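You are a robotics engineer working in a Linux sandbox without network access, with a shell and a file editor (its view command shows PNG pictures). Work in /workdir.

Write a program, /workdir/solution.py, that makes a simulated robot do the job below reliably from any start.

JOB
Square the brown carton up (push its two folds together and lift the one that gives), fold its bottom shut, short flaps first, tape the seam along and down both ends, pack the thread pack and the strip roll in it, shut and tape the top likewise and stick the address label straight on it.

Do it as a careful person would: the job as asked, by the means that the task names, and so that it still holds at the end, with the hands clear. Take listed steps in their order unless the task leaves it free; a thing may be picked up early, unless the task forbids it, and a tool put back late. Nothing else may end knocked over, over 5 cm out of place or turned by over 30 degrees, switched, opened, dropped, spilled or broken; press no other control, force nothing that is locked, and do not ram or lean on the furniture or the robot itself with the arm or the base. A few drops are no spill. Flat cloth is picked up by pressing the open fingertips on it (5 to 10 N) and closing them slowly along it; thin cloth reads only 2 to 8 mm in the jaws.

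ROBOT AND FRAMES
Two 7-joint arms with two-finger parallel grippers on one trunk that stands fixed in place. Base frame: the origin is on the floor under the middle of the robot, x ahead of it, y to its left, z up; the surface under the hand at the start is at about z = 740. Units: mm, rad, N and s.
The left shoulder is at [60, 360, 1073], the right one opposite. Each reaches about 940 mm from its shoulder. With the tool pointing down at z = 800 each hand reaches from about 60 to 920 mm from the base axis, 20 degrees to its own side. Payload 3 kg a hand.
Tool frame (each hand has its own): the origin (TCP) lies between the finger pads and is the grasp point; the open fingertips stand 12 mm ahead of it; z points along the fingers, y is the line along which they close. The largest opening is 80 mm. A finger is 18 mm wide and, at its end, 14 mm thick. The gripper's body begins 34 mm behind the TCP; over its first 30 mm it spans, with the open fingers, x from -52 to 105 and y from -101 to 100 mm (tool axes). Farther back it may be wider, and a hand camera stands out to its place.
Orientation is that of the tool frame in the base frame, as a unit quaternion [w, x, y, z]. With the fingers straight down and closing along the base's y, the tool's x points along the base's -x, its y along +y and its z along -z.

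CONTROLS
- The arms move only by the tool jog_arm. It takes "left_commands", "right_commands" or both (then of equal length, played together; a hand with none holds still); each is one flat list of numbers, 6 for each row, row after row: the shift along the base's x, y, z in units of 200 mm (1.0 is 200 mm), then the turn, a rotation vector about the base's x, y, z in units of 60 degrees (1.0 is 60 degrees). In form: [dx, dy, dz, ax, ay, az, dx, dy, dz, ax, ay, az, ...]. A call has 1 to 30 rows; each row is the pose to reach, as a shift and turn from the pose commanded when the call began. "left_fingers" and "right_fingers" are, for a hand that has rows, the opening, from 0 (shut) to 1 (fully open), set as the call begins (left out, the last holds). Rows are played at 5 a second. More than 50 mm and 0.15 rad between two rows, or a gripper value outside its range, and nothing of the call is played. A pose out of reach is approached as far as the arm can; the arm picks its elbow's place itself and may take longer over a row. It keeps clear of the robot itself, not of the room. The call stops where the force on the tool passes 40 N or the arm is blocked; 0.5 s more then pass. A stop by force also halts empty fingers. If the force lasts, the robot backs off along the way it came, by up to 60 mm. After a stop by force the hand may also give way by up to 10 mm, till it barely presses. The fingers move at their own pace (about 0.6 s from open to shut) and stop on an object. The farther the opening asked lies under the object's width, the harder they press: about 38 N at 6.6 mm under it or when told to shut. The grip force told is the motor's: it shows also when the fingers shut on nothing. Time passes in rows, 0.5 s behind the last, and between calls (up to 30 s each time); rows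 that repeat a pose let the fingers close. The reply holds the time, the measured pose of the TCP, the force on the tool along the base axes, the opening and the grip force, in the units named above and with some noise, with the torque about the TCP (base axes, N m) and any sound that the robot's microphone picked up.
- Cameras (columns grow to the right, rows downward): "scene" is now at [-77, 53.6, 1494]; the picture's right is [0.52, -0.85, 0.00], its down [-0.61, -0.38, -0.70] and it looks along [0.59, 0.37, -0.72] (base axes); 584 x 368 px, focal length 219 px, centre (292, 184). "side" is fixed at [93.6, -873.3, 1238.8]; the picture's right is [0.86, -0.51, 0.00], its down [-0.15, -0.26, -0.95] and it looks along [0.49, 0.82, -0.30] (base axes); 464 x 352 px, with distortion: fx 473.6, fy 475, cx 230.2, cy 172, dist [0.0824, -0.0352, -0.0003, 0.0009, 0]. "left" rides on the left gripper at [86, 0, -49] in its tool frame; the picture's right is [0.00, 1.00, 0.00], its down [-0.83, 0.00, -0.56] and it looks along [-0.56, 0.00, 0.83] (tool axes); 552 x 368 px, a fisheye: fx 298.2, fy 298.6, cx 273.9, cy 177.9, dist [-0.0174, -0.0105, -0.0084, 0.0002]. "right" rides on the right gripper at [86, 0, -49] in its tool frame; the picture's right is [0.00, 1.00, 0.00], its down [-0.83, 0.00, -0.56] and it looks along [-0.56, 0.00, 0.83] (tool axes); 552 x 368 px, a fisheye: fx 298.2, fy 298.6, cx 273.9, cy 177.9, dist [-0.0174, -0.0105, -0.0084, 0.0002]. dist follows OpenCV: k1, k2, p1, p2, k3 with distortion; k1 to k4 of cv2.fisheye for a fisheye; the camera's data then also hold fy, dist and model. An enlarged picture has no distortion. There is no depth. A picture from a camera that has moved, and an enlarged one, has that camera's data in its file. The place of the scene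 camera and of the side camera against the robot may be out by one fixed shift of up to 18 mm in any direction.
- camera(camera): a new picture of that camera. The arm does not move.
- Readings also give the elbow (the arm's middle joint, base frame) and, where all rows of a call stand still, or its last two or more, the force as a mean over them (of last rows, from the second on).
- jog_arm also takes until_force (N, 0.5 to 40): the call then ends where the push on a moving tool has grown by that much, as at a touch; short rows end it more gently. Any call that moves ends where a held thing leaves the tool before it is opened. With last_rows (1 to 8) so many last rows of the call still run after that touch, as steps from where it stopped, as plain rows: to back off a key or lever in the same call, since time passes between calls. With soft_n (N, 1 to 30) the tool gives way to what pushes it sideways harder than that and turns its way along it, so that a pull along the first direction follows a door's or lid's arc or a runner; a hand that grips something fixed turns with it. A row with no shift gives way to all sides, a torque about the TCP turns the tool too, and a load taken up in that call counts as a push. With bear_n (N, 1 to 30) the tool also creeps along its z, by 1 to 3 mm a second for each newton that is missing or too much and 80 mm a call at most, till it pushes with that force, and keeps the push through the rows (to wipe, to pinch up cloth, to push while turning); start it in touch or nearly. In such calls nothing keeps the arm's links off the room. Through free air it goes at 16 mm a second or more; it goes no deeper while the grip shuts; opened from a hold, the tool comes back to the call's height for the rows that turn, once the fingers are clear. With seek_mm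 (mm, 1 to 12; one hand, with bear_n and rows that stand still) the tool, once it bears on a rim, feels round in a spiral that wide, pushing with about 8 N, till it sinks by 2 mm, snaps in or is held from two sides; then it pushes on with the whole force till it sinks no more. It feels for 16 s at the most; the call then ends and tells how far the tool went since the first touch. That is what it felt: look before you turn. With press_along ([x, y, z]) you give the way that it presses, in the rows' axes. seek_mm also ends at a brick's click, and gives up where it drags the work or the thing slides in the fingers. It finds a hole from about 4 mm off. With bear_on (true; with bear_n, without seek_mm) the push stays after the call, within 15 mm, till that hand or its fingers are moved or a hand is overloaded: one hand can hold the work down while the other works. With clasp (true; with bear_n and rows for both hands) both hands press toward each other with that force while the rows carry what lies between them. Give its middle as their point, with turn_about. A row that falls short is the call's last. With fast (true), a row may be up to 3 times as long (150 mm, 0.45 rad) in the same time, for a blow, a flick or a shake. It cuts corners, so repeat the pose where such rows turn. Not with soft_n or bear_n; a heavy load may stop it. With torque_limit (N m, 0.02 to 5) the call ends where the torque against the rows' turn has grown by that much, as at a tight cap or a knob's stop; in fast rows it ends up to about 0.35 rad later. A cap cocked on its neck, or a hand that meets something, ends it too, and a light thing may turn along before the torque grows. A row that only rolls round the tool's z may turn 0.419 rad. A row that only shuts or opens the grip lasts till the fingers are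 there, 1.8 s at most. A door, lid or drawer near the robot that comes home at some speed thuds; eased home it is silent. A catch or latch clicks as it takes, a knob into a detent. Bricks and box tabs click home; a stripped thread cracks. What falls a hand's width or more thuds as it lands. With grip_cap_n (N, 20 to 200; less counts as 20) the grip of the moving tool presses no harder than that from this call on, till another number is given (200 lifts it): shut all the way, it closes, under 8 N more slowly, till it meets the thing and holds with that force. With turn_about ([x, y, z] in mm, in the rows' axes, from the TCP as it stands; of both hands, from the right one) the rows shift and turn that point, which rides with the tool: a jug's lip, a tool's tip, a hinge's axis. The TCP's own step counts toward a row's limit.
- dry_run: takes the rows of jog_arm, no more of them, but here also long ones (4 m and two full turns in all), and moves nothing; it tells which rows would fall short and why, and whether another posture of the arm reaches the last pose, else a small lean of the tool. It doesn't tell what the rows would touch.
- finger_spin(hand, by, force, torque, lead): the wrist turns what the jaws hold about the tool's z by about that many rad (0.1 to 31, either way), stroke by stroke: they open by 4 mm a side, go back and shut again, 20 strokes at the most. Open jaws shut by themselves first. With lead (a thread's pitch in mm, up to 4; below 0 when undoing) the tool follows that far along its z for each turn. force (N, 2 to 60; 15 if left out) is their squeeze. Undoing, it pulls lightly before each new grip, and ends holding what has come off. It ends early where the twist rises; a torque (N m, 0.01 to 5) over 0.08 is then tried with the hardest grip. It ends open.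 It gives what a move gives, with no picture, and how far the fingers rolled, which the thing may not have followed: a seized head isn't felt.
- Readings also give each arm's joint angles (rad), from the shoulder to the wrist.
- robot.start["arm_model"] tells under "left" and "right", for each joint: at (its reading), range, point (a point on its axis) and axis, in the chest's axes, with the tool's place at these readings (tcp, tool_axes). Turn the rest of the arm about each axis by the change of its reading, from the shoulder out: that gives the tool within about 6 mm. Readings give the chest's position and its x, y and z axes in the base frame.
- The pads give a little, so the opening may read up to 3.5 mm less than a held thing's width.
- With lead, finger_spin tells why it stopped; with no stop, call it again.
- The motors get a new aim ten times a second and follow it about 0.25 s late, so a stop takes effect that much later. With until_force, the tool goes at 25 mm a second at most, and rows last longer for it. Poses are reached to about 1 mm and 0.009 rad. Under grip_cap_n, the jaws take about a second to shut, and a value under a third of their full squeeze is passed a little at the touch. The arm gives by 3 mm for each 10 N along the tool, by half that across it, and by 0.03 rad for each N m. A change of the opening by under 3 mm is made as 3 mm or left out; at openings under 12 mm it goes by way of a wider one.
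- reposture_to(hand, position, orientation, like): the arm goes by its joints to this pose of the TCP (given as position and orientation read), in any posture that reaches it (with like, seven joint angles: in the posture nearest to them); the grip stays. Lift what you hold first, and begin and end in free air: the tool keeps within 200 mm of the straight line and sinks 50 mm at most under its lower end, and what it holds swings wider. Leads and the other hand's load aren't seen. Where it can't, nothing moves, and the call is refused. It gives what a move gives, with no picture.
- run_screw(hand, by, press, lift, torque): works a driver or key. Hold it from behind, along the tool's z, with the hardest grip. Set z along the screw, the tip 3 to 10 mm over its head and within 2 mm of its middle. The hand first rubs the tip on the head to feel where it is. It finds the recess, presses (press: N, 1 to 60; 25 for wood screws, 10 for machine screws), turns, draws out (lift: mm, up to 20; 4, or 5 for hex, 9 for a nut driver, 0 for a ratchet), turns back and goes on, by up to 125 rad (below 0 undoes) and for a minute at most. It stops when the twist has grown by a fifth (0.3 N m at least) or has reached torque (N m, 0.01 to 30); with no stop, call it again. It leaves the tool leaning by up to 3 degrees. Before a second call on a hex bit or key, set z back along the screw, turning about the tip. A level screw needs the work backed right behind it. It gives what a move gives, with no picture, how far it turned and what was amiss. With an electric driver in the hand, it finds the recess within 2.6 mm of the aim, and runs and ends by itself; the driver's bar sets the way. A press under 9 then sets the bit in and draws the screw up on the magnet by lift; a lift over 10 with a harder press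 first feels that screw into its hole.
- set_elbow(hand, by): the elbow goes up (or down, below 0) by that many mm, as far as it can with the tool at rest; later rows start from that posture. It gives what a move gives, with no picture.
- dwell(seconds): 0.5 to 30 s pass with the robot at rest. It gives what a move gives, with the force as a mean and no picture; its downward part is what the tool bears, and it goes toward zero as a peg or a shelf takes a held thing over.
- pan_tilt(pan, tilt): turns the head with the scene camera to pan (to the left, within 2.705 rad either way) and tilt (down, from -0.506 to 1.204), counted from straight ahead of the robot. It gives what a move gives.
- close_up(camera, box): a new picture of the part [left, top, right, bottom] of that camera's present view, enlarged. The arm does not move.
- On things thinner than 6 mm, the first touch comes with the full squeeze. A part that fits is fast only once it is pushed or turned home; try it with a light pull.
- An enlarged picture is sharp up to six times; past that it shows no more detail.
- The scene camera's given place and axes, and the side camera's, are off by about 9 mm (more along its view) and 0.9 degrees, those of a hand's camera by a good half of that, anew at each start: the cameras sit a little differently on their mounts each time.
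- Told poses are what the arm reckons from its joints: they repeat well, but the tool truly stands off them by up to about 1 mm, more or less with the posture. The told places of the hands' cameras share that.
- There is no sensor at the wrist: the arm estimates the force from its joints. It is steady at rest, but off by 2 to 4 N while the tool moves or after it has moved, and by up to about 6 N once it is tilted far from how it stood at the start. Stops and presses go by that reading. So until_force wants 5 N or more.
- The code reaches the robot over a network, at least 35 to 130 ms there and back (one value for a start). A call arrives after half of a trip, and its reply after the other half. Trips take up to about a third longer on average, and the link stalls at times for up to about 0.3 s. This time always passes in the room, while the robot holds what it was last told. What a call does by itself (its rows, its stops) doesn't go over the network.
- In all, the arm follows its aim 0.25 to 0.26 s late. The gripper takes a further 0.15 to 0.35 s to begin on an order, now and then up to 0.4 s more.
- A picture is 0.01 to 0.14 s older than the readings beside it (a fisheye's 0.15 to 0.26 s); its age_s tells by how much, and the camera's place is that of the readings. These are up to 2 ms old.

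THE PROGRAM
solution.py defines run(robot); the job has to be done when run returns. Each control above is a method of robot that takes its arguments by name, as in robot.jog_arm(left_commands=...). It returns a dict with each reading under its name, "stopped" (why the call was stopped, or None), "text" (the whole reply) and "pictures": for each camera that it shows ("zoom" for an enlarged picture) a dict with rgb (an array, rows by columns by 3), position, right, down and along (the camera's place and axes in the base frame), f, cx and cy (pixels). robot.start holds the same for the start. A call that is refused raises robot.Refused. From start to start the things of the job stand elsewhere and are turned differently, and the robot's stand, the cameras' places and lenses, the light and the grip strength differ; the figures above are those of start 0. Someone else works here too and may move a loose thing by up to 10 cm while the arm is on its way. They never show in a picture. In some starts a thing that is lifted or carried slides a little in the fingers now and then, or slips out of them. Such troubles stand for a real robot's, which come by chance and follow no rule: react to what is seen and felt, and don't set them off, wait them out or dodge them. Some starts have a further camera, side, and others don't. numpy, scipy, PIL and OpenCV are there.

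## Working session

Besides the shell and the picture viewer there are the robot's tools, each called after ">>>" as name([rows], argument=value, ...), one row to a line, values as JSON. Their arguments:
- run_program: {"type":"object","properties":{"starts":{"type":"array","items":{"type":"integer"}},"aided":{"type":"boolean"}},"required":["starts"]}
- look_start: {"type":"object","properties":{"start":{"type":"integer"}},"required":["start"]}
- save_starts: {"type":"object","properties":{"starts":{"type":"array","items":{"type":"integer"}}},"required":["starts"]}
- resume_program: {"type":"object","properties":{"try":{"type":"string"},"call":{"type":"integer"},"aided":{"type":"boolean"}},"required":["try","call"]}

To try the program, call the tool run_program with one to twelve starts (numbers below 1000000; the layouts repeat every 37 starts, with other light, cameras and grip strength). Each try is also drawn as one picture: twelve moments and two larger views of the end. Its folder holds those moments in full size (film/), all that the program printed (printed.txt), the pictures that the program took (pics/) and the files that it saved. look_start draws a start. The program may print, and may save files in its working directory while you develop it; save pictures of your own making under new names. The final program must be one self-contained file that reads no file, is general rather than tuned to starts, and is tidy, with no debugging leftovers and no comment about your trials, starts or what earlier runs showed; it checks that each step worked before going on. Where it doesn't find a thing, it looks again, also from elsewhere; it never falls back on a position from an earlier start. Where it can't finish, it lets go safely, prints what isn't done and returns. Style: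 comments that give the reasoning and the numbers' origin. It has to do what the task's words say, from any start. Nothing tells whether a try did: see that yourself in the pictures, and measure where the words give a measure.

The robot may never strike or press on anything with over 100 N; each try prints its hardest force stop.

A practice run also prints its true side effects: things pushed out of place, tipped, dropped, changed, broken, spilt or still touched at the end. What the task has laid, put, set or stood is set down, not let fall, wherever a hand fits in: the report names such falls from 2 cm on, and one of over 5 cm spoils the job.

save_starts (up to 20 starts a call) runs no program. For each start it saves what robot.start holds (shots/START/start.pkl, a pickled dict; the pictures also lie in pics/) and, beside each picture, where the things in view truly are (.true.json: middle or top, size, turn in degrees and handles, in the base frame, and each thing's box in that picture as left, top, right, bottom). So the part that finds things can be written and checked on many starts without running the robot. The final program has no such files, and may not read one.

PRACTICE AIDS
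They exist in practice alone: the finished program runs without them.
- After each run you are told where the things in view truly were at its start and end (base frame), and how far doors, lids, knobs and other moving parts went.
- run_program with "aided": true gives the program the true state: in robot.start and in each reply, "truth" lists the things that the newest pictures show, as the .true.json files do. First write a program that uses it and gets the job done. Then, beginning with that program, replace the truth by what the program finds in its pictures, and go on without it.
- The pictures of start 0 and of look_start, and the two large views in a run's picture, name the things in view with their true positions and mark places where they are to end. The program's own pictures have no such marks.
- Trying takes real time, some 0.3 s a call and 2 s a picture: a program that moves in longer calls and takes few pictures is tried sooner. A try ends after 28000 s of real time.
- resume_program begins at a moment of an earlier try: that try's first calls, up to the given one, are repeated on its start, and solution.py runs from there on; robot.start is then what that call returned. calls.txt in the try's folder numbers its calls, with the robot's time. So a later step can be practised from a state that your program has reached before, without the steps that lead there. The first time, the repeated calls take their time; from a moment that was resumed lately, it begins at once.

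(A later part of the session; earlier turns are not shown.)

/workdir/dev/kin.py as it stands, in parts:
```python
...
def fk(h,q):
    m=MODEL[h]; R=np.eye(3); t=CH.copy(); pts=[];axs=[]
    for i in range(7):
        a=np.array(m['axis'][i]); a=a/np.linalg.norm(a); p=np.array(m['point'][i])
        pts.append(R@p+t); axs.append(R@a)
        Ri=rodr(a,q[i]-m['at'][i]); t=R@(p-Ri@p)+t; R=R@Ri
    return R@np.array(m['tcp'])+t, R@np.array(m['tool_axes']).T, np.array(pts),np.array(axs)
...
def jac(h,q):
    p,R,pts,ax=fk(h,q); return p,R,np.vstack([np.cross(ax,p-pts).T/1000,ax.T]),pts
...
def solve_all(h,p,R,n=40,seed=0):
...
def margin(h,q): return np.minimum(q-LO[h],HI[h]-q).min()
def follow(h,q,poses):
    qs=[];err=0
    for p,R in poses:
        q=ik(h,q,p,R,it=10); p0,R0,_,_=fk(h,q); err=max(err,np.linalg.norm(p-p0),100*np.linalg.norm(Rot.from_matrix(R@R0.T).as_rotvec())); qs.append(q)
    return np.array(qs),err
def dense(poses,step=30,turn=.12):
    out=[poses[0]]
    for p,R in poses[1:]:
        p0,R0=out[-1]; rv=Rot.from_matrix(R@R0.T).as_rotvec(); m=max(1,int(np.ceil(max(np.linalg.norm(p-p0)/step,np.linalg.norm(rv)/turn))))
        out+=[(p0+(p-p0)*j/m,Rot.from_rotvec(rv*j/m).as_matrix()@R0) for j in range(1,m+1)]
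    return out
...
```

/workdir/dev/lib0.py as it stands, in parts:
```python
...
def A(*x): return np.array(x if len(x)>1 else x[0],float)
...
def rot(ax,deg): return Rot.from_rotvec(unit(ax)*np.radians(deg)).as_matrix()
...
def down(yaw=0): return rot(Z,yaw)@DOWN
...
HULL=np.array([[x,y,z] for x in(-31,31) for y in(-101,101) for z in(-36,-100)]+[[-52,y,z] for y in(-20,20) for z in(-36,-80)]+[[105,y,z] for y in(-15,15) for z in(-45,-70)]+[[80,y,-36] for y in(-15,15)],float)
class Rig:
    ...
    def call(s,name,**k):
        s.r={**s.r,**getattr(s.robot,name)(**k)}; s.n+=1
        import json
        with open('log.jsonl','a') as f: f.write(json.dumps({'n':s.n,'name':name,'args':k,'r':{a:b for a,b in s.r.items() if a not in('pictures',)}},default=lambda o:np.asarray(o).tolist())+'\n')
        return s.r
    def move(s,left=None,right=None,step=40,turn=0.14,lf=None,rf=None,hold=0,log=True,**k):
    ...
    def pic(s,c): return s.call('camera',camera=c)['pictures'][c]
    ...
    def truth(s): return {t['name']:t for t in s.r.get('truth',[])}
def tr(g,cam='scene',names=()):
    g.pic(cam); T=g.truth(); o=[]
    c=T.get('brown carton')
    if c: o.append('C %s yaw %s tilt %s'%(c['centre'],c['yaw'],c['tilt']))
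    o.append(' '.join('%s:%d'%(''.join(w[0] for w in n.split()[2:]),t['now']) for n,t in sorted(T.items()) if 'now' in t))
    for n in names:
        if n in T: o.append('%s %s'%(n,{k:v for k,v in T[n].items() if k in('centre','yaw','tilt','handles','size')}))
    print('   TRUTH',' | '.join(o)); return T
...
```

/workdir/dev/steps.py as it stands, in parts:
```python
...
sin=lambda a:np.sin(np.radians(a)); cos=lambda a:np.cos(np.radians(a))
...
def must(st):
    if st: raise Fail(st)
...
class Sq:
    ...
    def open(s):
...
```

```bash
cd /workdir; tail -2 runs/026_start5/calls.txt; cat > solution.py <<'E'
import sys,time; sys.path.insert(0,'/workdir/dev')
from steps import *
def run(robot):
    g=Rig(robot); p,R=g.cmd['right']
    def P(a,gap): return p+A(0,140*(cos(135)-cos(a)),140*(sin(a)-sin(135))+gap),R
    for hold in (0,30,30,60):
        for _ in range(hold//30): g.call('dwell',seconds=30)
        g.move(right=[P(a,np.interp(a,[95,125],[0,0])) for a in(130,120,110,100,90,85,80,75,70,65,60)],step=13,hold=1,log=False); T=tr(g)
        g.move(right=(g.cmd['right'][0]+Z*25,None),log=False); T=tr(g)
        a0=T['brown carton right wall']['now']; c=T['brown carton']['centre']; print('hold',hold,'rest',a0)
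        p[1]=c[1]+20.3
        g.move(right=P(a0,15),log=False); g.move(right=P(a0,-5),step=4,hold=1)
        g.move(right=[P(a,np.interp(a,[100,125],[-5,0])) for a in np.linspace(a0,134,12)],step=13,hold=1); T=tr(g)
        if T['brown carton right wall']['now']<120: break
E
```

```text
30 45.0 s camera
31 47.7 s jog_arm
```

>>> resume_program(try="026_start5", call=31, aided=true)

```text
start 5: the program ran to its end; ended at 61 s after 8 calls; force stops 1, the hardest at 40 N; side effects: swap carton back is still touched; picture: runs/027_start5/film.png
truly, at the start (base frame, mm): brown carton middle [635.0, 34.0, 742.0], turned -87.0 degrees; thread pack middle [660.0, 242.0, 765.0], turned -135.0 degrees; brown carton inside top [595.0, 32.0, 813.0], turned -87.0 degrees; strip roll middle [649.0, 352.0, 765.0], turned -31.0 degrees; address label middle [835.0, 250.0, 815.0], turned -98.0 degrees; brown carton back wall middle [643.0, -106.0, 751.0], turned to 178.0 degrees (shut 90.0, open 0.0); brown carton right wall middle [644.0, -136.0, 744.0], turned to 2.0 degrees (shut 90.0, open 0.0); brown carton back bottom flap middle [562.0, -111.0, 751.0], turned to 0.0 degrees (shut 90.0, open 0.0); brown carton back top flap middle [724.0, -101.0, 751.0], turned to 0.0 degrees (shut 90.0, open 0.0); brown carton right bottom flap middle [567.0, -140.0, 744.0], turned to -0.0 degrees (shut 90.0, open 0.0); brown carton right top flap middle [722.0, -132.0, 744.0], turned to -0.0 degrees (shut 90.0, open 0.0); brown carton front bottom flap middle [554.0, 29.0, 742.0], turned to 0.0 degrees (shut 90.0, open 0.0); brown carton front top flap middle [716.0, 38.0, 742.0], turned to 0.0 degrees (shut 90.0, open 0.0); brown carton left wall middle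 [633.0, 64.0, 748.0], turned to 2.0 degrees (shut 90.0, open 0.0); brown carton left bottom flap middle [556.0, 59.0, 748.0], turned to 0.0 degrees (shut 90.0, open 0.0); brown carton left top flap middle [710.0, 68.0, 748.0], turned to 0.0 degrees (shut 90.0, open 0.0)
truly, at the end (base frame, mm): brown carton middle [490.0, -54.0, 742.0], turned -90.0 degrees; thread pack middle [660.0, 242.0, 765.0], turned -135.0 degrees; brown carton inside top [450.0, -54.0, 813.0], turned -90.0 degrees; strip roll middle [649.0, 352.0, 765.0], turned -31.0 degrees; address label middle [835.0, 250.0, 815.0], turned -98.0 degrees; brown carton back wall middle [490.0, -152.0, 846.0], turned to 134.4 degrees (shut 90.0, open 0.0); brown carton back top flap middle [572.0, -151.0, 846.0], turned to 0.0 degrees (shut 90.0, open 0.0); brown carton left wall middle [489.0, -2.0, 795.0], turned to 45.6 degrees (shut 90.0, open 0.0); brown carton back bottom flap middle [409.0, -152.0, 845.0], turned to 0.2 degrees (shut 90.0, open 0.0); brown carton left top flap middle [567.0, -1.0, 795.0], turned to 0.1 degrees (shut 90.0, open 0.0); brown carton left bottom flap middle [412.0, -2.0, 795.0], turned to 0.3 degrees (shut 90.0, open 0.0); brown carton right wall middle [491.0, -204.0, 792.0], turned to 45.6 degrees (shut 90.0, open 0.0); brown carton front top flap middle [571.0, -54.0, 742.0], turned to 0.2 degrees (shut 90.0, open 0.0); brown carton front bottom flap middle [408.0, -55.0, 742.0], turned to 0.1 degrees (shut 90.0, open 0.0); brown carton right top flap middle [568.0, -204.0, 792.0], turned to -0.0 degrees (shut 90.0, open 0.0); brown carton right bottom flap middle [413.0, -205.0, 792.0], turned to -0.0 degrees (shut 90.0, open 0.0)
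truly, parts that move: brown carton back wall turns from 90 (shut) to 0 (open) degrees: 178 at the start, 45.2 to 178 on the way, 134.4 at the end; brown carton right wall turns from 90 (shut) to 0 (open) degrees: 2 at the start, 2 to 134.8 on the way, 45.6 at the end; brown carton back bottom flap turns from 90 (shut) to 0 (open) degrees: 0 at the start, 0 to 0.2 on the way, 0.2 at the end; brown carton back top flap turns from 90 (shut) to 0 (open) degrees: 0 at the start, 0 to 0 on the way, 0 at the end; brown carton right bottom flap turns from 90 (shut) to 0 (open) degrees: -0 at the start, -0 to -0 on the way, -0 at the end; brown carton right top flap turns from 90 (shut) to 0 (open) degrees: -0 at the start, -0 to -0 on the way, -0 at the end; brown carton front bottom flap turns from 90 (shut) to 0 (open) degrees: 0 at the start, 0 to 0.1 on the way, 0.1 at the end; brown carton front top flap turns from 90 (shut) to 0 (open) degrees: 0 at the start, 0 to 0.2 on the way, 0.2 at the end
   TRUTH C [490.0, -102.0, 742.0] yaw -90.0 tilt 0 | bbf:0 btf:0 bw:120 fbf:0 ftf:0 lbf:0 ltf:0 lw:59 rbf:0 rtf:0 rw:59
   TRUTH C [490.0, -102.0, 742.0] yaw -90.0 tilt 0 | bbf:0 btf:0 bw:120 fbf:0 ftf:0 lbf:0 ltf:0 lw:59 rbf:0 rtf:0 rw:59
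hold 0 rest 59.8
#6 55.3 r [ 498.2 -251.4  874.8] err [-0.4 -0.3 -0.5] F [1.5 1.3 0.8] op 49.9 ey -338.2 
#7 60.7 r [498.2 -83.7 859.2] err [-0.4 -0.3 -0.8] F [-0.7 -0.5  2.4] op 49.9 ey -292.0 
   TRUTH C [490.0, -54.0, 742.0] yaw -90.0 tilt 0 | bbf:0 btf:0 bw:134 fbf:0 ftf:0 lbf:0 ltf:0 lw:45 rbf:0 rtf:0 rw:45
```

```bash
cd /workdir; cat > solution.py <<'E'
import sys,time; sys.path.insert(0,'/workdir/dev')
from steps import *
def run(robot):
    g=Rig(robot); p,R=g.cmd['right']
    def P(a,gap): return p+A(0,140*(cos(135)-cos(a)),140*(sin(a)-sin(135))+gap),R
    for hold in (0,30,60,120):
        for _ in range(hold//30): g.call('dwell',seconds=30)
        g.move(right=[P(a,np.interp(a,[90,100,115],[8,2,0])) for a in(130,120,110,100,90)],step=8,hold=1,log=False)
        g.move(right=(g.cmd['right'][0]+Z*15,None),log=False); T=tr(g)
        a0=T['brown carton right wall']['now']; c=T['brown carton']['centre']; print('hold',hold,'rest',a0)
        p[1]=c[1]+20.3
        g.move(right=P(a0,15),log=False); g.move(right=P(a0,-5),step=4,hold=1)
        g.move(right=[P(a,np.interp(a,[100,125],[-5,0])) for a in np.linspace(a0,134,12)],step=13,hold=1); T=tr(g)
        if T['brown carton right wall']['now']<120: break
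E
```

```text
(no output)
```

>>> resume_program(try="026_start5", call=31, aided=true)

```text
start 5: the program ran to its end; ended at 308 s after 35 calls; force stops 1, the hardest at 40 N; side effects: swap carton back is still touched; picture: runs/028_start5/film.png
truly, at the start (base frame, mm): brown carton middle [635.0, 34.0, 742.0], turned -87.0 degrees; thread pack middle [660.0, 242.0, 765.0], turned -135.0 degrees; brown carton inside top [595.0, 32.0, 813.0], turned -87.0 degrees; strip roll middle [649.0, 352.0, 765.0], turned -31.0 degrees; address label middle [835.0, 250.0, 815.0], turned -98.0 degrees; brown carton back wall middle [643.0, -106.0, 751.0], turned to 178.0 degrees (shut 90.0, open 0.0); brown carton right wall middle [644.0, -136.0, 744.0], turned to 2.0 degrees (shut 90.0, open 0.0); brown carton back bottom flap middle [562.0, -111.0, 751.0], turned to 0.0 degrees (shut 90.0, open 0.0); brown carton back top flap middle [724.0, -101.0, 751.0], turned to 0.0 degrees (shut 90.0, open 0.0); brown carton right bottom flap middle [567.0, -140.0, 744.0], turned to -0.0 degrees (shut 90.0, open 0.0); brown carton right top flap middle [722.0, -132.0, 744.0], turned to -0.0 degrees (shut 90.0, open 0.0); brown carton front bottom flap middle [554.0, 29.0, 742.0], turned to 0.0 degrees (shut 90.0, open 0.0); brown carton front top flap middle [716.0, 38.0, 742.0], turned to 0.0 degrees (shut 90.0, open 0.0); brown carton left wall middle [633.0, 64.0, 748.0], turned to 2.0 degrees (shut 90.0, open 0.0); brown carton left bottom flap middle [556.0, 59.0, 748.0], turned to 0.0 degrees (shut 90.0, open 0.0); brown carton left top flap middle [710.0, 68.0, 748.0], turned to 0.0 degrees (shut 90.0, open 0.0)
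truly, at the end (base frame, mm): brown carton middle [491.0, -105.0, 742.0], turned -90.0 degrees; thread pack middle [660.0, 242.0, 765.0], turned -135.0 degrees; brown carton inside top [451.0, -106.0, 813.0], turned -90.0 degrees; strip roll middle [649.0, 352.0, 765.0], turned -31.0 degrees; address label middle [835.0, 250.0, 815.0], turned -98.0 degrees; brown carton back wall middle [490.0, -8.0, 846.0], turned to 46.1 degrees (shut 90.0, open 0.0); brown carton right wall middle [491.0, -158.0, 795.0], turned to 133.9 degrees (shut 90.0, open 0.0); brown carton back top flap middle [571.0, -7.0, 846.0], turned to 0.0 degrees (shut 90.0, open 0.0); brown carton right top flap middle [569.0, -157.0, 795.0], turned to 0.0 degrees (shut 90.0, open 0.0); brown carton back bottom flap middle [409.0, -9.0, 846.0], turned to 0.2 degrees (shut 90.0, open 0.0); brown carton right bottom flap middle [414.0, -159.0, 795.0], turned to 0.0 degrees (shut 90.0, open 0.0); brown carton front top flap middle [572.0, -105.0, 742.0], turned to 0.2 degrees (shut 90.0, open 0.0); brown carton front bottom flap middle [409.0, -106.0, 742.0], turned to 0.1 degrees (shut 90.0, open 0.0); brown carton left wall middle [490.0, 45.0, 793.0], turned to 133.9 degrees (shut 90.0, open 0.0); brown carton left top flap middle [567.0, 45.0, 793.0], turned to 0.1 degrees (shut 90.0, open 0.0); brown carton left bottom flap middle [412.0, 44.0, 793.0], turned to 0.3 degrees (shut 90.0, open 0.0)
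truly, parts that move: brown carton back wall turns from 90 (shut) to 0 (open) degrees: 178 at the start, 45.2 to 178 on the way, 46.1 at the end; brown carton right wall turns from 90 (shut) to 0 (open) degrees: 2 at the start, 2 to 134.8 on the way, 133.9 at the end; brown carton back bottom flap turns from 90 (shut) to 0 (open) degrees: 0 at the start, 0 to 0.2 on the way, 0.2 at the end; brown carton back top flap turns from 90 (shut) to 0 (open) degrees: 0 at the start, 0 to 0 on the way, 0 at the end; brown carton right bottom flap turns from 90 (shut) to 0 (open) degrees: -0 at the start, -0 to -0 on the way, 0 at the end; brown carton right top flap turns from 90 (shut) to 0 (open) degrees: -0 at the start, -0 to -0 on the way, 0 at the end; brown carton front bottom flap turns from 90 (shut) to 0 (open) degrees: 0 at the start, 0 to 0.1 on the way, 0.1 at the end; brown carton front top flap turns from 90 (shut) to 0 (open) degrees: 0 at the start, 0 to 0.2 on the way, 0.2 at the end
   TRUTH C [490.0, -101.0, 742.0] yaw -90.0 tilt 0 | bbf:0 btf:0 bw:102 fbf:0 ftf:0 lbf:0 ltf:0 lw:77 rbf:0 rtf:0 rw:77
hold 0 rest 77.6
#5 55.8 r [ 498.6 -210.1  895.2] err [ 0.  -0.3  4.2] F [-2.  -2.7 11.3] op 49.6 ey -331.1 
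#6 59.0 r [498.2 -82.9 859.5] err [-0.4 -0.5 -0.5] F [ 0.9 -0.9  3. ] op 50.1 ey -290.9 
   TRUTH C [490.0, -101.0, 742.0] yaw -90.0 tilt 0 | bbf:0 btf:0 bw:45 fbf:0 ftf:0 lbf:0 ltf:0 lw:134 rbf:0 rtf:0 rw:134
   TRUTH C [490.0, -102.0, 742.0] yaw -90.0 tilt 0 | bbf:0 btf:0 bw:89 fbf:0 ftf:0 lbf:0 ltf:0 lw:90 rbf:0 rtf:0 rw:90
hold 30 rest 90.5
#13 97.7 r [ 498.7 -179.3  898.7] err [0.1 0.2 4.4] F [-2.2 -1.4 13.8] op 49.9 ey -324.9 
#14 101.0 r [498.4 -84.1 859.6] err [-0.2 -0.7 -0.4] F [ 0.4 -0.8  3.7] op 49.9 ey -291.8 
   TRUTH C [490.0, -102.0, 742.0] yaw -90.0 tilt 0 | bbf:0 btf:0 bw:46 fbf:0 ftf:0 lbf:0 ltf:0 lw:134 rbf:0 rtf:0 rw:134
   TRUTH C [490.0, -104.0, 742.0] yaw -90.0 tilt 0 | bbf:0 btf:0 bw:89 fbf:0 ftf:0 lbf:0 ltf:0 lw:90 rbf:0 rtf:0 rw:90
hold 60 rest 90.5
#22 170.3 r [ 498.4 -181.   898.6] err [-0.2  0.5  4.3] F [-1.5 -2.5 11.7] op 49.9 ey -325.0 
#23 173.5 r [498.1 -86.2 859.5] err [-0.5 -0.8 -0.5] F [-0.5  0.4  2.6] op 49.9 ey -292.0 
   TRUTH C [491.0, -104.0, 742.0] yaw -90.0 tilt 0 | bbf:0 btf:0 bw:46 fbf:0 ftf:0 lbf:0 ltf:0 lw:134 rbf:0 rtf:0 rw:134
   TRUTH C [490.0, -106.0, 742.0] yaw -90.0 tilt 0 | bbf:0 btf:0 bw:89 fbf:0 ftf:0 lbf:0 ltf:0 lw:90 rbf:0 rtf:0 rw:90
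hold 120 rest 90.5
#33 304.1 r [ 498.4 -183.2  898.7] err [-0.2  0.3  4.4] F [-3.3  0.7 13.2] op 49.9 ey -324.8 
#34 307.4 r [497.9 -88.1 859.6] err [-0.7 -0.7 -0.4] F [ 1.2 -1.7  2.3] op 50.1 ey -292.9 
   TRUTH C [491.0, -105.0, 742.0] yaw -90.0 tilt 0 | bbf:0 btf:0 bw:46 fbf:0 ftf:0 lbf:0 ltf:0 lw:133 rbf:0 rtf:0 rw:133
```

```bash
cd /workdir; sed -n 40,44p runs/028_start5/calls.txt; cat >> dev/steps.py <<'E'

def hands(C,Rc,at,pitch,sq,beta=42):
    """C centre of the tube; Rc its turn since the clasp; at: contact offset (x,z) at the clasp"""
    out={}
    for h,sg in(('left',1),('right',-1)):
        R=rot(Y,pitch)@rot(X,-sg*beta)@down(-90*sg)
        p=A(at[0],sg*(103.5-sq),at[1])-R@A(-9,0,12)
        out[h]=(C+Rc@p,Rc@R)
    return out
def go(g,seq,**k):
    return g.move(left=[s['left'] for s in seq],right=[s['right'] for s in seq],**k)
def roll(g,C0,C1,at,pitch,yaw0=0,yaw1=0,turn=90,top=895,sq=3):
    C0=A(C0); C1=A(C1); R0=rot(Z,yaw0); R1=rot(Z,yaw1)@rot(Y,turn)
    go(g,[hands(C0+Z*110,R0,at,pitch,-35)],lf=45,rf=45)
    must(go(g,[hands(C0,R0,at,pitch,-20)],step=25))
    must(go(g,[hands(C0,R0,at,pitch,sq)],step=4,hold=2)); tr(g)
    seq=[hands(C0+Z*10,R0,at,pitch,sq)]
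    for f in np.linspace(0,1,13)[1:]:
        C=C0+(C1-C0)*f; C[2]=C0[2]+(C1[2]-C0[2])*f+12+(top-(C0[2]+C1[2])/2-12)*np.sin(np.pi*f)
        seq.append(hands(C,rot(Z,yaw0+(yaw1-yaw0)*f)@rot(Y,turn*f),at,pitch,sq))
    must(go(g,seq,step=15,hold=1)); tr(g)
    must(go(g,[hands(C1+Z*.5,R1,at,pitch,sq)],step=4,hold=1)); tr(g)
    go(g,[hands(C1,R1,at,pitch,-8)],step=4,log=False)
    go(g,[hands(C1,R1,at,pitch,-35),hands(C1+Z*130,R1,at,pitch,-50)],step=30,log=False); tr(g)
E
cat > solution.py <<'E'
import sys,time; sys.path.insert(0,'/workdir/dev')
from steps import *
def run(robot):
    g=Rig(robot)
    try:
        g.move(right=((490,-230,980),None),log=False)
        roll(g,(490,-102,813.5),(490,-40,859),(0,42),-45); g.pic('side')
        print({k:v for k,v in g.truth().items() if 'flap' in k or k=='brown carton'})
    except Fail as e: print('FAIL',e)
E
```

```text
40 94.1 s jog_arm
41 95.0 s jog_arm
42 95.1 s camera
43 95.9 s jog_arm
44 97.7 s jog_arm
```

>>> resume_program(try="028_start5", call=42, aided=true)

```text
start 5: the program ran to its end; ended at 111 s after 6 calls; force stops 2, the hardest at 49 N; side effects: swap carton left top is still touched; picture: runs/029_start5/film.png
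truly, at the start (base frame, mm): brown carton middle [635.0, 34.0, 742.0], turned -87.0 degrees; thread pack middle [660.0, 242.0, 765.0], turned -135.0 degrees; brown carton inside top [595.0, 32.0, 813.0], turned -87.0 degrees; strip roll middle [649.0, 352.0, 765.0], turned -31.0 degrees; address label middle [835.0, 250.0, 815.0], turned -98.0 degrees; brown carton back wall middle [643.0, -106.0, 751.0], turned to 178.0 degrees (shut 90.0, open 0.0); brown carton right wall middle [644.0, -136.0, 744.0], turned to 2.0 degrees (shut 90.0, open 0.0); brown carton back bottom flap middle [562.0, -111.0, 751.0], turned to 0.0 degrees (shut 90.0, open 0.0); brown carton back top flap middle [724.0, -101.0, 751.0], turned to 0.0 degrees (shut 90.0, open 0.0); brown carton right bottom flap middle [567.0, -140.0, 744.0], turned to -0.0 degrees (shut 90.0, open 0.0); brown carton right top flap middle [722.0, -132.0, 744.0], turned to -0.0 degrees (shut 90.0, open 0.0); brown carton front bottom flap middle [554.0, 29.0, 742.0], turned to 0.0 degrees (shut 90.0, open 0.0); brown carton front top flap middle [716.0, 38.0, 742.0], turned to 0.0 degrees (shut 90.0, open 0.0); brown carton left wall middle [633.0, 64.0, 748.0], turned to 2.0 degrees (shut 90.0, open 0.0); brown carton left bottom flap middle [556.0, 59.0, 748.0], turned to 0.0 degrees (shut 90.0, open 0.0); brown carton left top flap middle [710.0, 68.0, 748.0], turned to 0.0 degrees (shut 90.0, open 0.0)
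truly, at the end (base frame, mm): brown carton middle [454.0, -61.0, 769.0], turned -89.0 degrees; thread pack middle [660.0, 242.0, 765.0], turned -135.0 degrees; brown carton inside top [437.0, -61.0, 849.0], turned -89.0 degrees; strip roll middle [649.0, 352.0, 765.0], turned -31.0 degrees; address label middle [835.0, 250.0, 815.0], turned -98.0 degrees; brown carton right top flap middle [550.0, -151.0, 814.0], turned to 1.5 degrees (shut 90.0, open 0.0); brown carton right wall middle [476.0, -153.0, 837.0], turned to 97.7 degrees (shut 90.0, open 0.0); brown carton left top flap middle [547.0, 50.0, 814.0], turned to 2.1 degrees (shut 90.0, open 0.0); brown carton left wall middle [473.0, 51.0, 836.0], turned to 97.7 degrees (shut 90.0, open 0.0); brown carton back top flap middle [573.0, -40.0, 881.0], turned to 0.2 degrees (shut 90.0, open 0.0); brown carton back wall middle [495.0, -41.0, 905.0], turned to 82.3 degrees (shut 90.0, open 0.0); brown carton right bottom flap middle [402.0, -154.0, 860.0], turned to -0.0 degrees (shut 90.0, open 0.0); brown carton left bottom flap middle [399.0, 49.0, 859.0], turned to 0.3 degrees (shut 90.0, open 0.0); brown carton back bottom flap middle [418.0, -42.0, 929.0], turned to 0.2 degrees (shut 90.0, open 0.0); brown carton front top flap middle [532.0, -60.0, 748.0], turned to 6.3 degrees (shut 90.0, open 0.0); brown carton front bottom flap middle [376.0, -62.0, 793.0], turned to 0.1 degrees (shut 90.0, open 0.0)
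truly, parts that move: brown carton back wall turns from 90 (shut) to 0 (open) degrees: 178 at the start, 45.2 to 178 on the way, 82.3 at the end; brown carton right wall turns from 90 (shut) to 0 (open) degrees: 2 at the start, 2 to 134.8 on the way, 97.7 at the end; brown carton back bottom flap turns from 90 (shut) to 0 (open) degrees: 0 at the start, 0 to 0.2 on the way, 0.2 at the end; brown carton back top flap turns from 90 (shut) to 0 (open) degrees: 0 at the start, 0 to 0.2 on the way, 0.2 at the end; brown carton right bottom flap turns from 90 (shut) to 0 (open) degrees: -0 at the start, -0 to -0 on the way, -0 at the end; brown carton right top flap turns from 90 (shut) to 0 (open) degrees: -0 at the start, -0 to 1.5 on the way, 1.5 at the end; brown carton front bottom flap turns from 90 (shut) to 0 (open) degrees: 0 at the start, 0 to 0.1 on the way, 0.1 at the end; brown carton front top flap turns from 90 (shut) to 0 (open) degrees: 0 at the start, 0 to 6.3 on the way, 6.3 at the end
#2 102.3 l [487.1  52.  967. ] err [-0.9  0.8 -0.5] F [-1.2 -1.8  2.5] op 45.0 ey 181.1 
#2 102.3 r [ 488.7 -254.5  968.4] err [0.7 0.7 0.9] F [-1.   1.2  1.5] op 45.0 ey -609.1 
#3 104.7 l [486.9  37.3 857.9] err [-1.1  1.1  0.4] F [-0.3 -0.4  2.4] op 45.0 ey 108.9 
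#3 104.7 r [ 488.4 -240.   857.9] err [0.4 0.2 0.4] F [ 1.6  1.3 -0.4] op 45.0 ey -602.0 
#4 106.9 l [487.4  17.3 857.4] err [-0.6  4.1 -0.1] F [-2.1  7.   3.3] op 45.0 ey 105.0 
#4 106.9 r [ 488.  -219.4  857.8] err [ 0.  -2.2  0.3] F [ 0.6 -4.7  0.7] op 45.0 ey -608.1 
   TRUTH C [490.0, -101.0, 742.0] yaw -90.0 tilt 0 | bbf:0 btf:0 bw:90 fbf:0 ftf:0 lbf:0 ltf:0 lw:89 rbf:0 rtf:0 rw:89
#6 110.7 l [540.5  74.4 901.1] err [0. 0. 0.] F [-0.2 -0.3  9.3] op 44.2 ey 166.2 
#6 110.7 r [ 536.2 -159.8  889.6] err [0. 0. 0.] F [ 1.9  0.7 -0.5] op 45.0 ey -517.1 stopped in row 16 (left hand): the force on the tool passed its limit at 49 N (the readings are from after the stop)
FAIL stopped in row 16 (left hand): the force on the tool passed its limit at 49 N (the readings are from after the stop); the commanded pose is now the measured one
```

View /workdir/runs/029_start5/film.png

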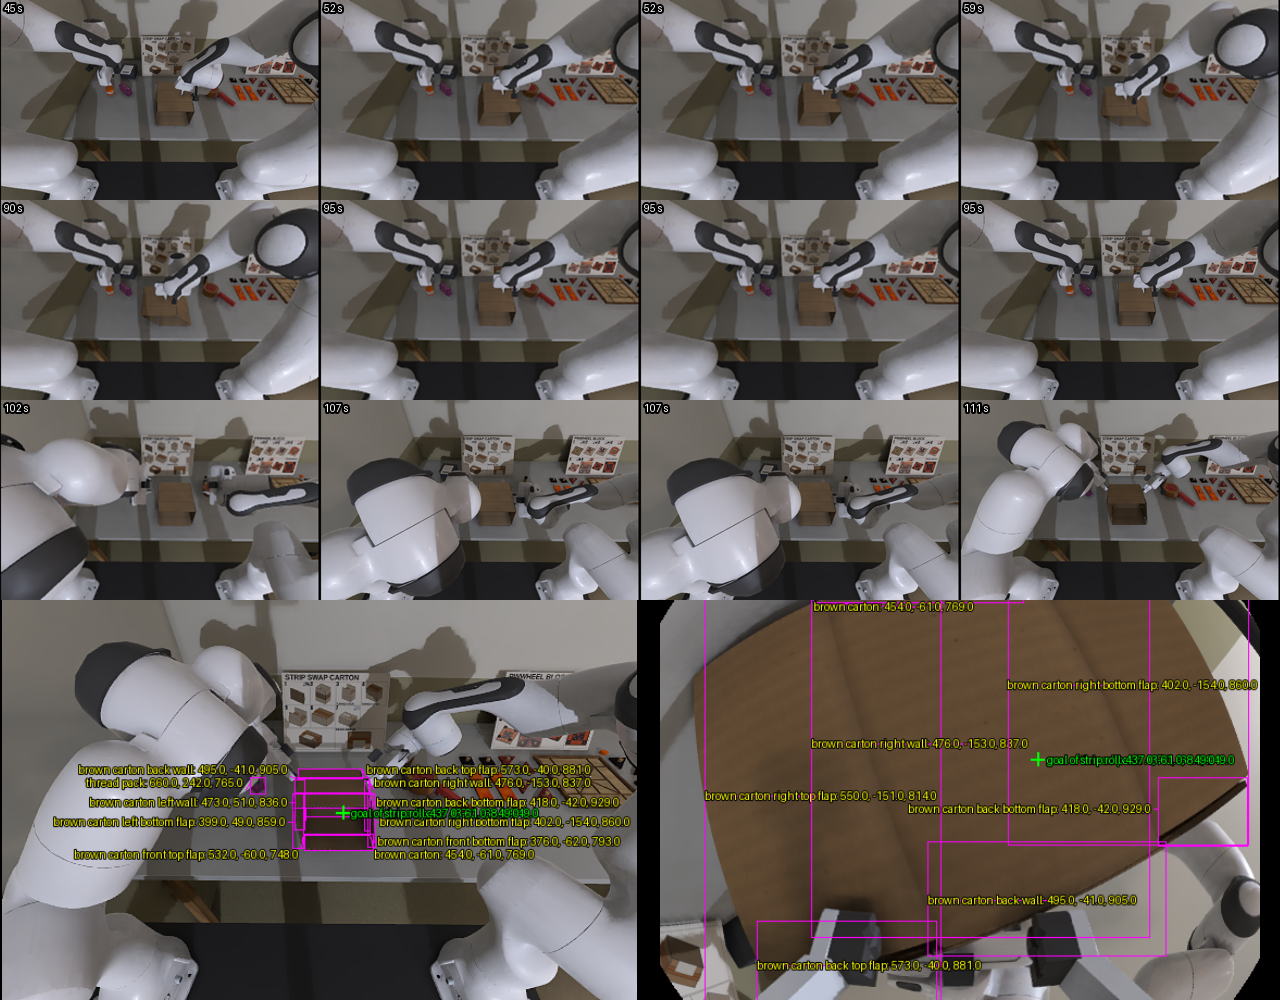

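```bash
cd /workdir; python - <<'E'
import json
for l in open('runs/029_start5/log.jsonl'):
    d=json.loads(l); r=d['r']; print(d['n'],d['name'],r['left_joint angles'],r['left_elbow'],r['right_joint angles'],r['left_orientation'])
print(r['text'][-900:])
import sys; sys.path.insert(0,'dev'); import kin; print(kin.LO,kin.HI)
E
```

```text
1 jog_arm [-0.031, -0.188, 0.276, 2.473, 0.063, 0.852, -1.374] [79.9, 338.0, 1397.9] [0.131, -0.168, 0.162, 2.515, 0.04, 0.792, 0.262] [-0.002, 0.707, 0.708, 0.0]
2 jog_arm [-0.881, -0.559, 1.524, 2.56, 2.375, 0.74, -3.121] [19.0, 181.1, 1343.0] [1.47, -0.833, -1.721, 2.892, -0.649, -0.264, -1.682] [0.487, 0.706, 0.514, 0.02]
3 jog_arm [-1.244, -0.75, 1.972, 2.503, 2.667, 0.915, -3.238] [55.0, 108.9, 1282.1] [1.939, -0.949, -2.206, 2.803, -0.59, -0.552, -1.929] [0.486, 0.706, 0.514, 0.02]
4 jog_arm [-1.236, -0.768, 1.995, 2.457, 2.688, 0.869, -3.217] [51.1, 105.0, 1277.0] [1.944, -1.042, -2.098, 2.826, -0.3, -0.578, -2.175] [0.485, 0.707, 0.515, 0.022]
5 camera [-1.236, -0.768, 1.995, 2.457, 2.688, 0.869, -3.217] [51.1, 105.0, 1277.0] [1.944, -1.042, -2.098, 2.826, -0.3, -0.578, -2.175] [0.485, 0.707, 0.515, 0.022]
6 jog_arm [-2.009, -0.74, 2.149, 1.955, 1.372, 1.693, -1.773] [227.1, 166.2, 1275.8] [2.248, -0.841, -2.04, 2.114, 0.145, 1.012, -1.216] [0.041, 0.544, 0.703, -0.456]
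.2
left_grip_force: 0.0
left_joint angles: [-2.009, -0.74, 2.149, 1.955, 1.372, 1.693, -1.773]
left_elbow: [227.1, 166.2, 1275.8]
right_position: [536.2, -159.8, 889.6]
right_orientation: [0.032, -0.543, 0.706, 0.454]
right_force: [1.9, 0.7, -0.5]
right_torque: [-0.11, 0.06, 0.46]
right_opening: 45.0
right_grip_force: 0.1
right_joint angles: [2.248, -0.841, -2.04, 2.114, 0.145, 1.012, -1.216]
right_elbow: [281.0, -517.1, 1256.0]
left joints allow a turn about the tool's z of: [1.92, -3.84]
right joints allow a turn about the tool's z of: [3.665, -2.967]
chest position: [1.5, 0.1, 1073.0]
chest axes: [[1.0, 0.0002, -0.0013], [-0.0002, 1.0, 0.0], [0.0013, 0.0, 1.0]]
head pan, tilt: [0.002, 0.85]
stops so far: 2, the hardest at 49 N
stopped in row 16 (left hand): the force on the tool passed its limit at 49 N (the readings are from after the stop); the commanded pose is now the measured one
{'left': array([-2.86234, -1.72788, -2.86234,  0.10472, -2.86234, -0.57596,
       -3.64774]), 'right': array([-2.86234, -1.72788, -2.86234,  0.10472, -2.86234, -0.57596,
       -3.64774])} {'left': array([2.86234, 1.72788, 2.86234, 3.03687, 2.86234, 3.12414, 2.07694]), 'right': array([2.86234, 1.72788, 2.86234, 3.03687, 2.86234, 3.12414, 2.07694])}
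```

```bash
cd /workdir/dev; cat > srch.py <<'E'
from lib0 import *
import kin
np.set_printoptions(precision=2,suppress=True,linewidth=170)
def low(h,q):
    p,R,pts,ax=kin.fk(h,q); H=HULL@R.T+p
    sp=[(pts[5],60),(pts[5]+ax[5]*70,55),(pts[5]-ax[5]*70,55),(pts[6],55),(p-R[:,2]*130,55),(pts[6]-R[:,2]*40,45)]
    return H[:,2].min(),min(c[2]-r for c,r in sp)
def evalpath(h,poses,n=30,top=2):
    P=kin.dense(poses); res=[]
    for q in kin.solve_all(h,*P[0],n=n):
        qs,err=kin.follow(h,q,P)
        if err>2: continue
        F=[kin.fk(h,x) for x in qs]; pts=np.array([f[2] for f in F])
        ey=pts[:,2:4,1].max() if h=='left' else -pts[:,2:4,1].min()
        if ey>(385 if h=='left' else 520): continue
        sv=min(np.linalg.svd(kin.jac(h,x)[2]*np.r_[3,3,3,1,1,1][:,None])[1][-1] for x in qs)
        mg=min(kin.margin(h,x) for x in qs); L=np.array([low(h,x) for x in qs]).min(0)
        if pts[:,3,2].min()<1050: continue
        res.append((min(mg,.5)+sv,mg,sv,ey,L,qs[0],qs[-1],np.abs(np.diff(qs,axis=0)).sum(0).max()))
    res.sort(key=lambda r:-r[0]); return res[:top]
def show(tag,res):
    if not res: print(tag,'none'); return
    r=res[0]; print(tag,'mg %.2f sv %.2f ey %d low'%r[1:4],r[4].round(),r[5],r[6],'trav %.1f'%r[7])
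if __name__=='__main__':
  from multiprocessing import Pool
  def job(a):
    beta,cam,p0,h=a; sg=1 if h=='left' else -1; poses=[]
    for f in np.linspace(0,1,7):
        R=rot(Y,p0+90*f)@rot(X,-sg*beta)@down(-90*sg*cam)
        poses.append((A(470+45*f,20+sg*115,860+60*np.sin(np.pi*f)),R))
    return evalpath(h,poses,n=16)
  J=[(b,c,p,h) for b,c in((42,1),(55,1),(67,-1),(80,-1)) for p in(-90,-45,-20,0) for h in('left','right')]
  for j,r in zip(J,Pool(8).map(job,J)): show(str(j),r)
E
nproc; time python srch.py
```

```text
2
(42, 1, -90, 'left') none
(42, 1, -90, 'right') none
(42, 1, -45, 'left') none
(42, 1, -45, 'right') none
(42, 1, -20, 'left') mg 0.46 sv 0.33 ey 324 low [767. 830.] [ 1.1   0.19 -0.67  2.57  1.92  0.66 -3.02] [ 0.61  0.84 -0.58  1.76  1.13  1.98 -1.48] trav 1.5
(42, 1, -20, 'right') mg 0.51 sv 0.33 ey 299 low [767. 830.] [ 1.34  0.27 -0.82  2.53  2.01  0.68 -2.96] [ 0.72  0.88 -0.64  1.74  1.24  2.   -1.44] trav 1.5
(42, 1, 0, 'left') mg 0.53 sv 0.37 ey 297 low [759. 805.] [ 1.07  0.24 -0.71  2.51  1.49  0.82 -2.47] [ 0.51  0.99 -0.52  1.61  1.2   2.23 -1.23] trav 1.4
(42, 1, 0, 'right') mg 0.57 sv 0.38 ey 285 low [759. 805.] [ 1.14  0.27 -0.69  2.46  1.55  0.8  -2.43] [ 0.56  0.99 -0.5   1.59  1.26  2.2  -1.18] trav 1.4
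(55, 1, -90, 'left') none
(55, 1, -90, 'right') none
(55, 1, -45, 'left') none
(55, 1, -45, 'right') none
(55, 1, -20, 'left') mg 0.46 sv 0.40 ey 341 low [763. 825.] [ 0.43  0.2  -0.13  2.57  1.85  0.87 -3.12] [ 0.25  0.69 -0.18  1.93  1.12  1.71 -1.43] trav 1.7
(55, 1, -20, 'right') mg 0.50 sv 0.40 ey 299 low [763. 825.] [ 1.08  0.28 -0.68  2.54  1.98  0.96 -3.06] [ 0.67  0.8  -0.58  1.9   1.37  1.9  -1.46] trav 1.6
(55, 1, 0, 'left') mg 0.53 sv 0.44 ey 333 low [759. 805.] [ 0.42  0.23 -0.15  2.5   1.55  0.94 -2.64] [ 0.21  0.81 -0.17  1.82  1.16  1.91 -1.16] trav 1.5
(55, 1, 0, 'right') mg 0.57 sv 0.45 ey 302 low [759. 805.] [ 0.8   0.28 -0.45  2.47  1.67  0.98 -2.61] [ 0.46  0.86 -0.38  1.8   1.33  2.   -1.16] trav 1.4
(67, -1, -90, 'left') mg 0.39 sv 0.47 ey 352 low [759. 805.] [ 0.14  0.44 -0.03  2.61  2.09  1.54 -1.49] [ 0.16  0.39 -0.01  2.35  1.55  1.15  0.44] trav 1.9
(67, -1, -90, 'right') mg 0.42 sv 0.46 ey 350 low [759. 805.] [ 0.18  0.45  0.05  2.59  2.19  1.49 -1.5 ] [0.17 0.4  0.08 2.33 1.61 1.08 0.45] trav 2.0
(67, -1, -45, 'left') mg 0.44 sv 0.48 ey 351 low [778. 833.] [ 0.18  0.3   0.01  2.6   1.97  1.18 -0.59] [ 0.13  0.53 -0.03  2.16  1.28  1.42  1.27] trav 1.9
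(67, -1, -45, 'right') mg 0.47 sv 0.46 ey 348 low [778. 833.] [ 0.22  0.31  0.08  2.57  2.07  1.13 -0.6 ] [0.14 0.54 0.03 2.15 1.33 1.35 1.29] trav 1.9
(67, -1, -20, 'left') mg 0.45 sv 0.47 ey 321 low [760. 818.] [ 0.57  0.31 -0.38  2.55  1.81  1.21 -0.03] [ 0.41  0.68 -0.37  2.05  1.37  1.76  1.63] trav 1.7
(67, -1, -20, 'right') mg 0.42 sv 0.49 ey 318 low [760. 818.] [ 0.61  0.31 -0.31  2.52  1.9   1.16 -0.02] [ 0.43  0.67 -0.31  2.04  1.42  1.7   1.66] trav 1.7
(67, -1, 0, 'left') mg 0.14 sv 0.48 ey 313 low [759. 805.] [ 0.54  0.33 -0.37  2.49  1.64  1.24  0.38] [ 0.35  0.76 -0.33  1.98  1.38  1.89  1.93] trav 1.6
(67, -1, 0, 'right') mg 0.12 sv 0.49 ey 308 low [759. 805.] [ 0.59  0.34 -0.32  2.46  1.73  1.19  0.4 ] [ 0.39  0.75 -0.29  1.98  1.44  1.84  1.96] trav 1.6
(80, -1, -90, 'left') mg 0.51 sv 0.51 ey 355 low [759. 805.] [ 0.04  0.49  0.02  2.5   1.8   1.52 -1.42] [0.06 0.49 0.03 2.31 1.58 1.37 0.34] trav 1.8
(80, -1, -90, 'right') mg 0.53 sv 0.52 ey 359 low [759. 805.] [ 0.    0.5   0.16  2.48  1.88  1.45 -1.44] [0.   0.51 0.18 2.29 1.63 1.27 0.34] trav 1.8
(80, -1, -45, 'left') mg 0.53 sv 0.52 ey 353 low [771. 817.] [ 0.07  0.42  0.02  2.5   1.75  1.4  -0.58] [0.06 0.56 0.   2.23 1.47 1.48 1.15] trav 1.7
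(80, -1, -45, 'right') mg 0.55 sv 0.52 ey 350 low [771. 817.] [ 0.11  0.43  0.08  2.48  1.84  1.35 -0.58] [0.08 0.57 0.07 2.21 1.53 1.41 1.16] trav 1.7
(80, -1, -20, 'left') mg 0.50 sv 0.52 ey 346 low [757. 811.] [ 0.15  0.41 -0.05  2.48  1.69  1.39 -0.1 ] [ 0.11  0.61 -0.06  2.18  1.46  1.59  1.58] trav 1.7
(80, -1, -20, 'right') mg 0.49 sv 0.52 ey 343 low [757. 811.] [ 0.18  0.42  0.02  2.46  1.78  1.34 -0.1 ] [0.13 0.61 0.01 2.17 1.52 1.52 1.59] trav 1.7
(80, -1, 0, 'left') mg 0.17 sv 0.52 ey 338 low [759. 805.] [ 0.21  0.43 -0.12  2.45  1.64  1.42  0.28] [ 0.15  0.65 -0.12  2.15  1.48  1.68  1.91] trav 1.6
(80, -1, 0, 'right') mg 0.16 sv 0.52 ey 336 low [759. 805.] [ 0.24  0.43 -0.04  2.43  1.72  1.37  0.28] [ 0.16  0.65 -0.05  2.15  1.54  1.61  1.92] trav 1.6
real	0m7.482s
user	0m14.346s
sys	0m0.131s
```

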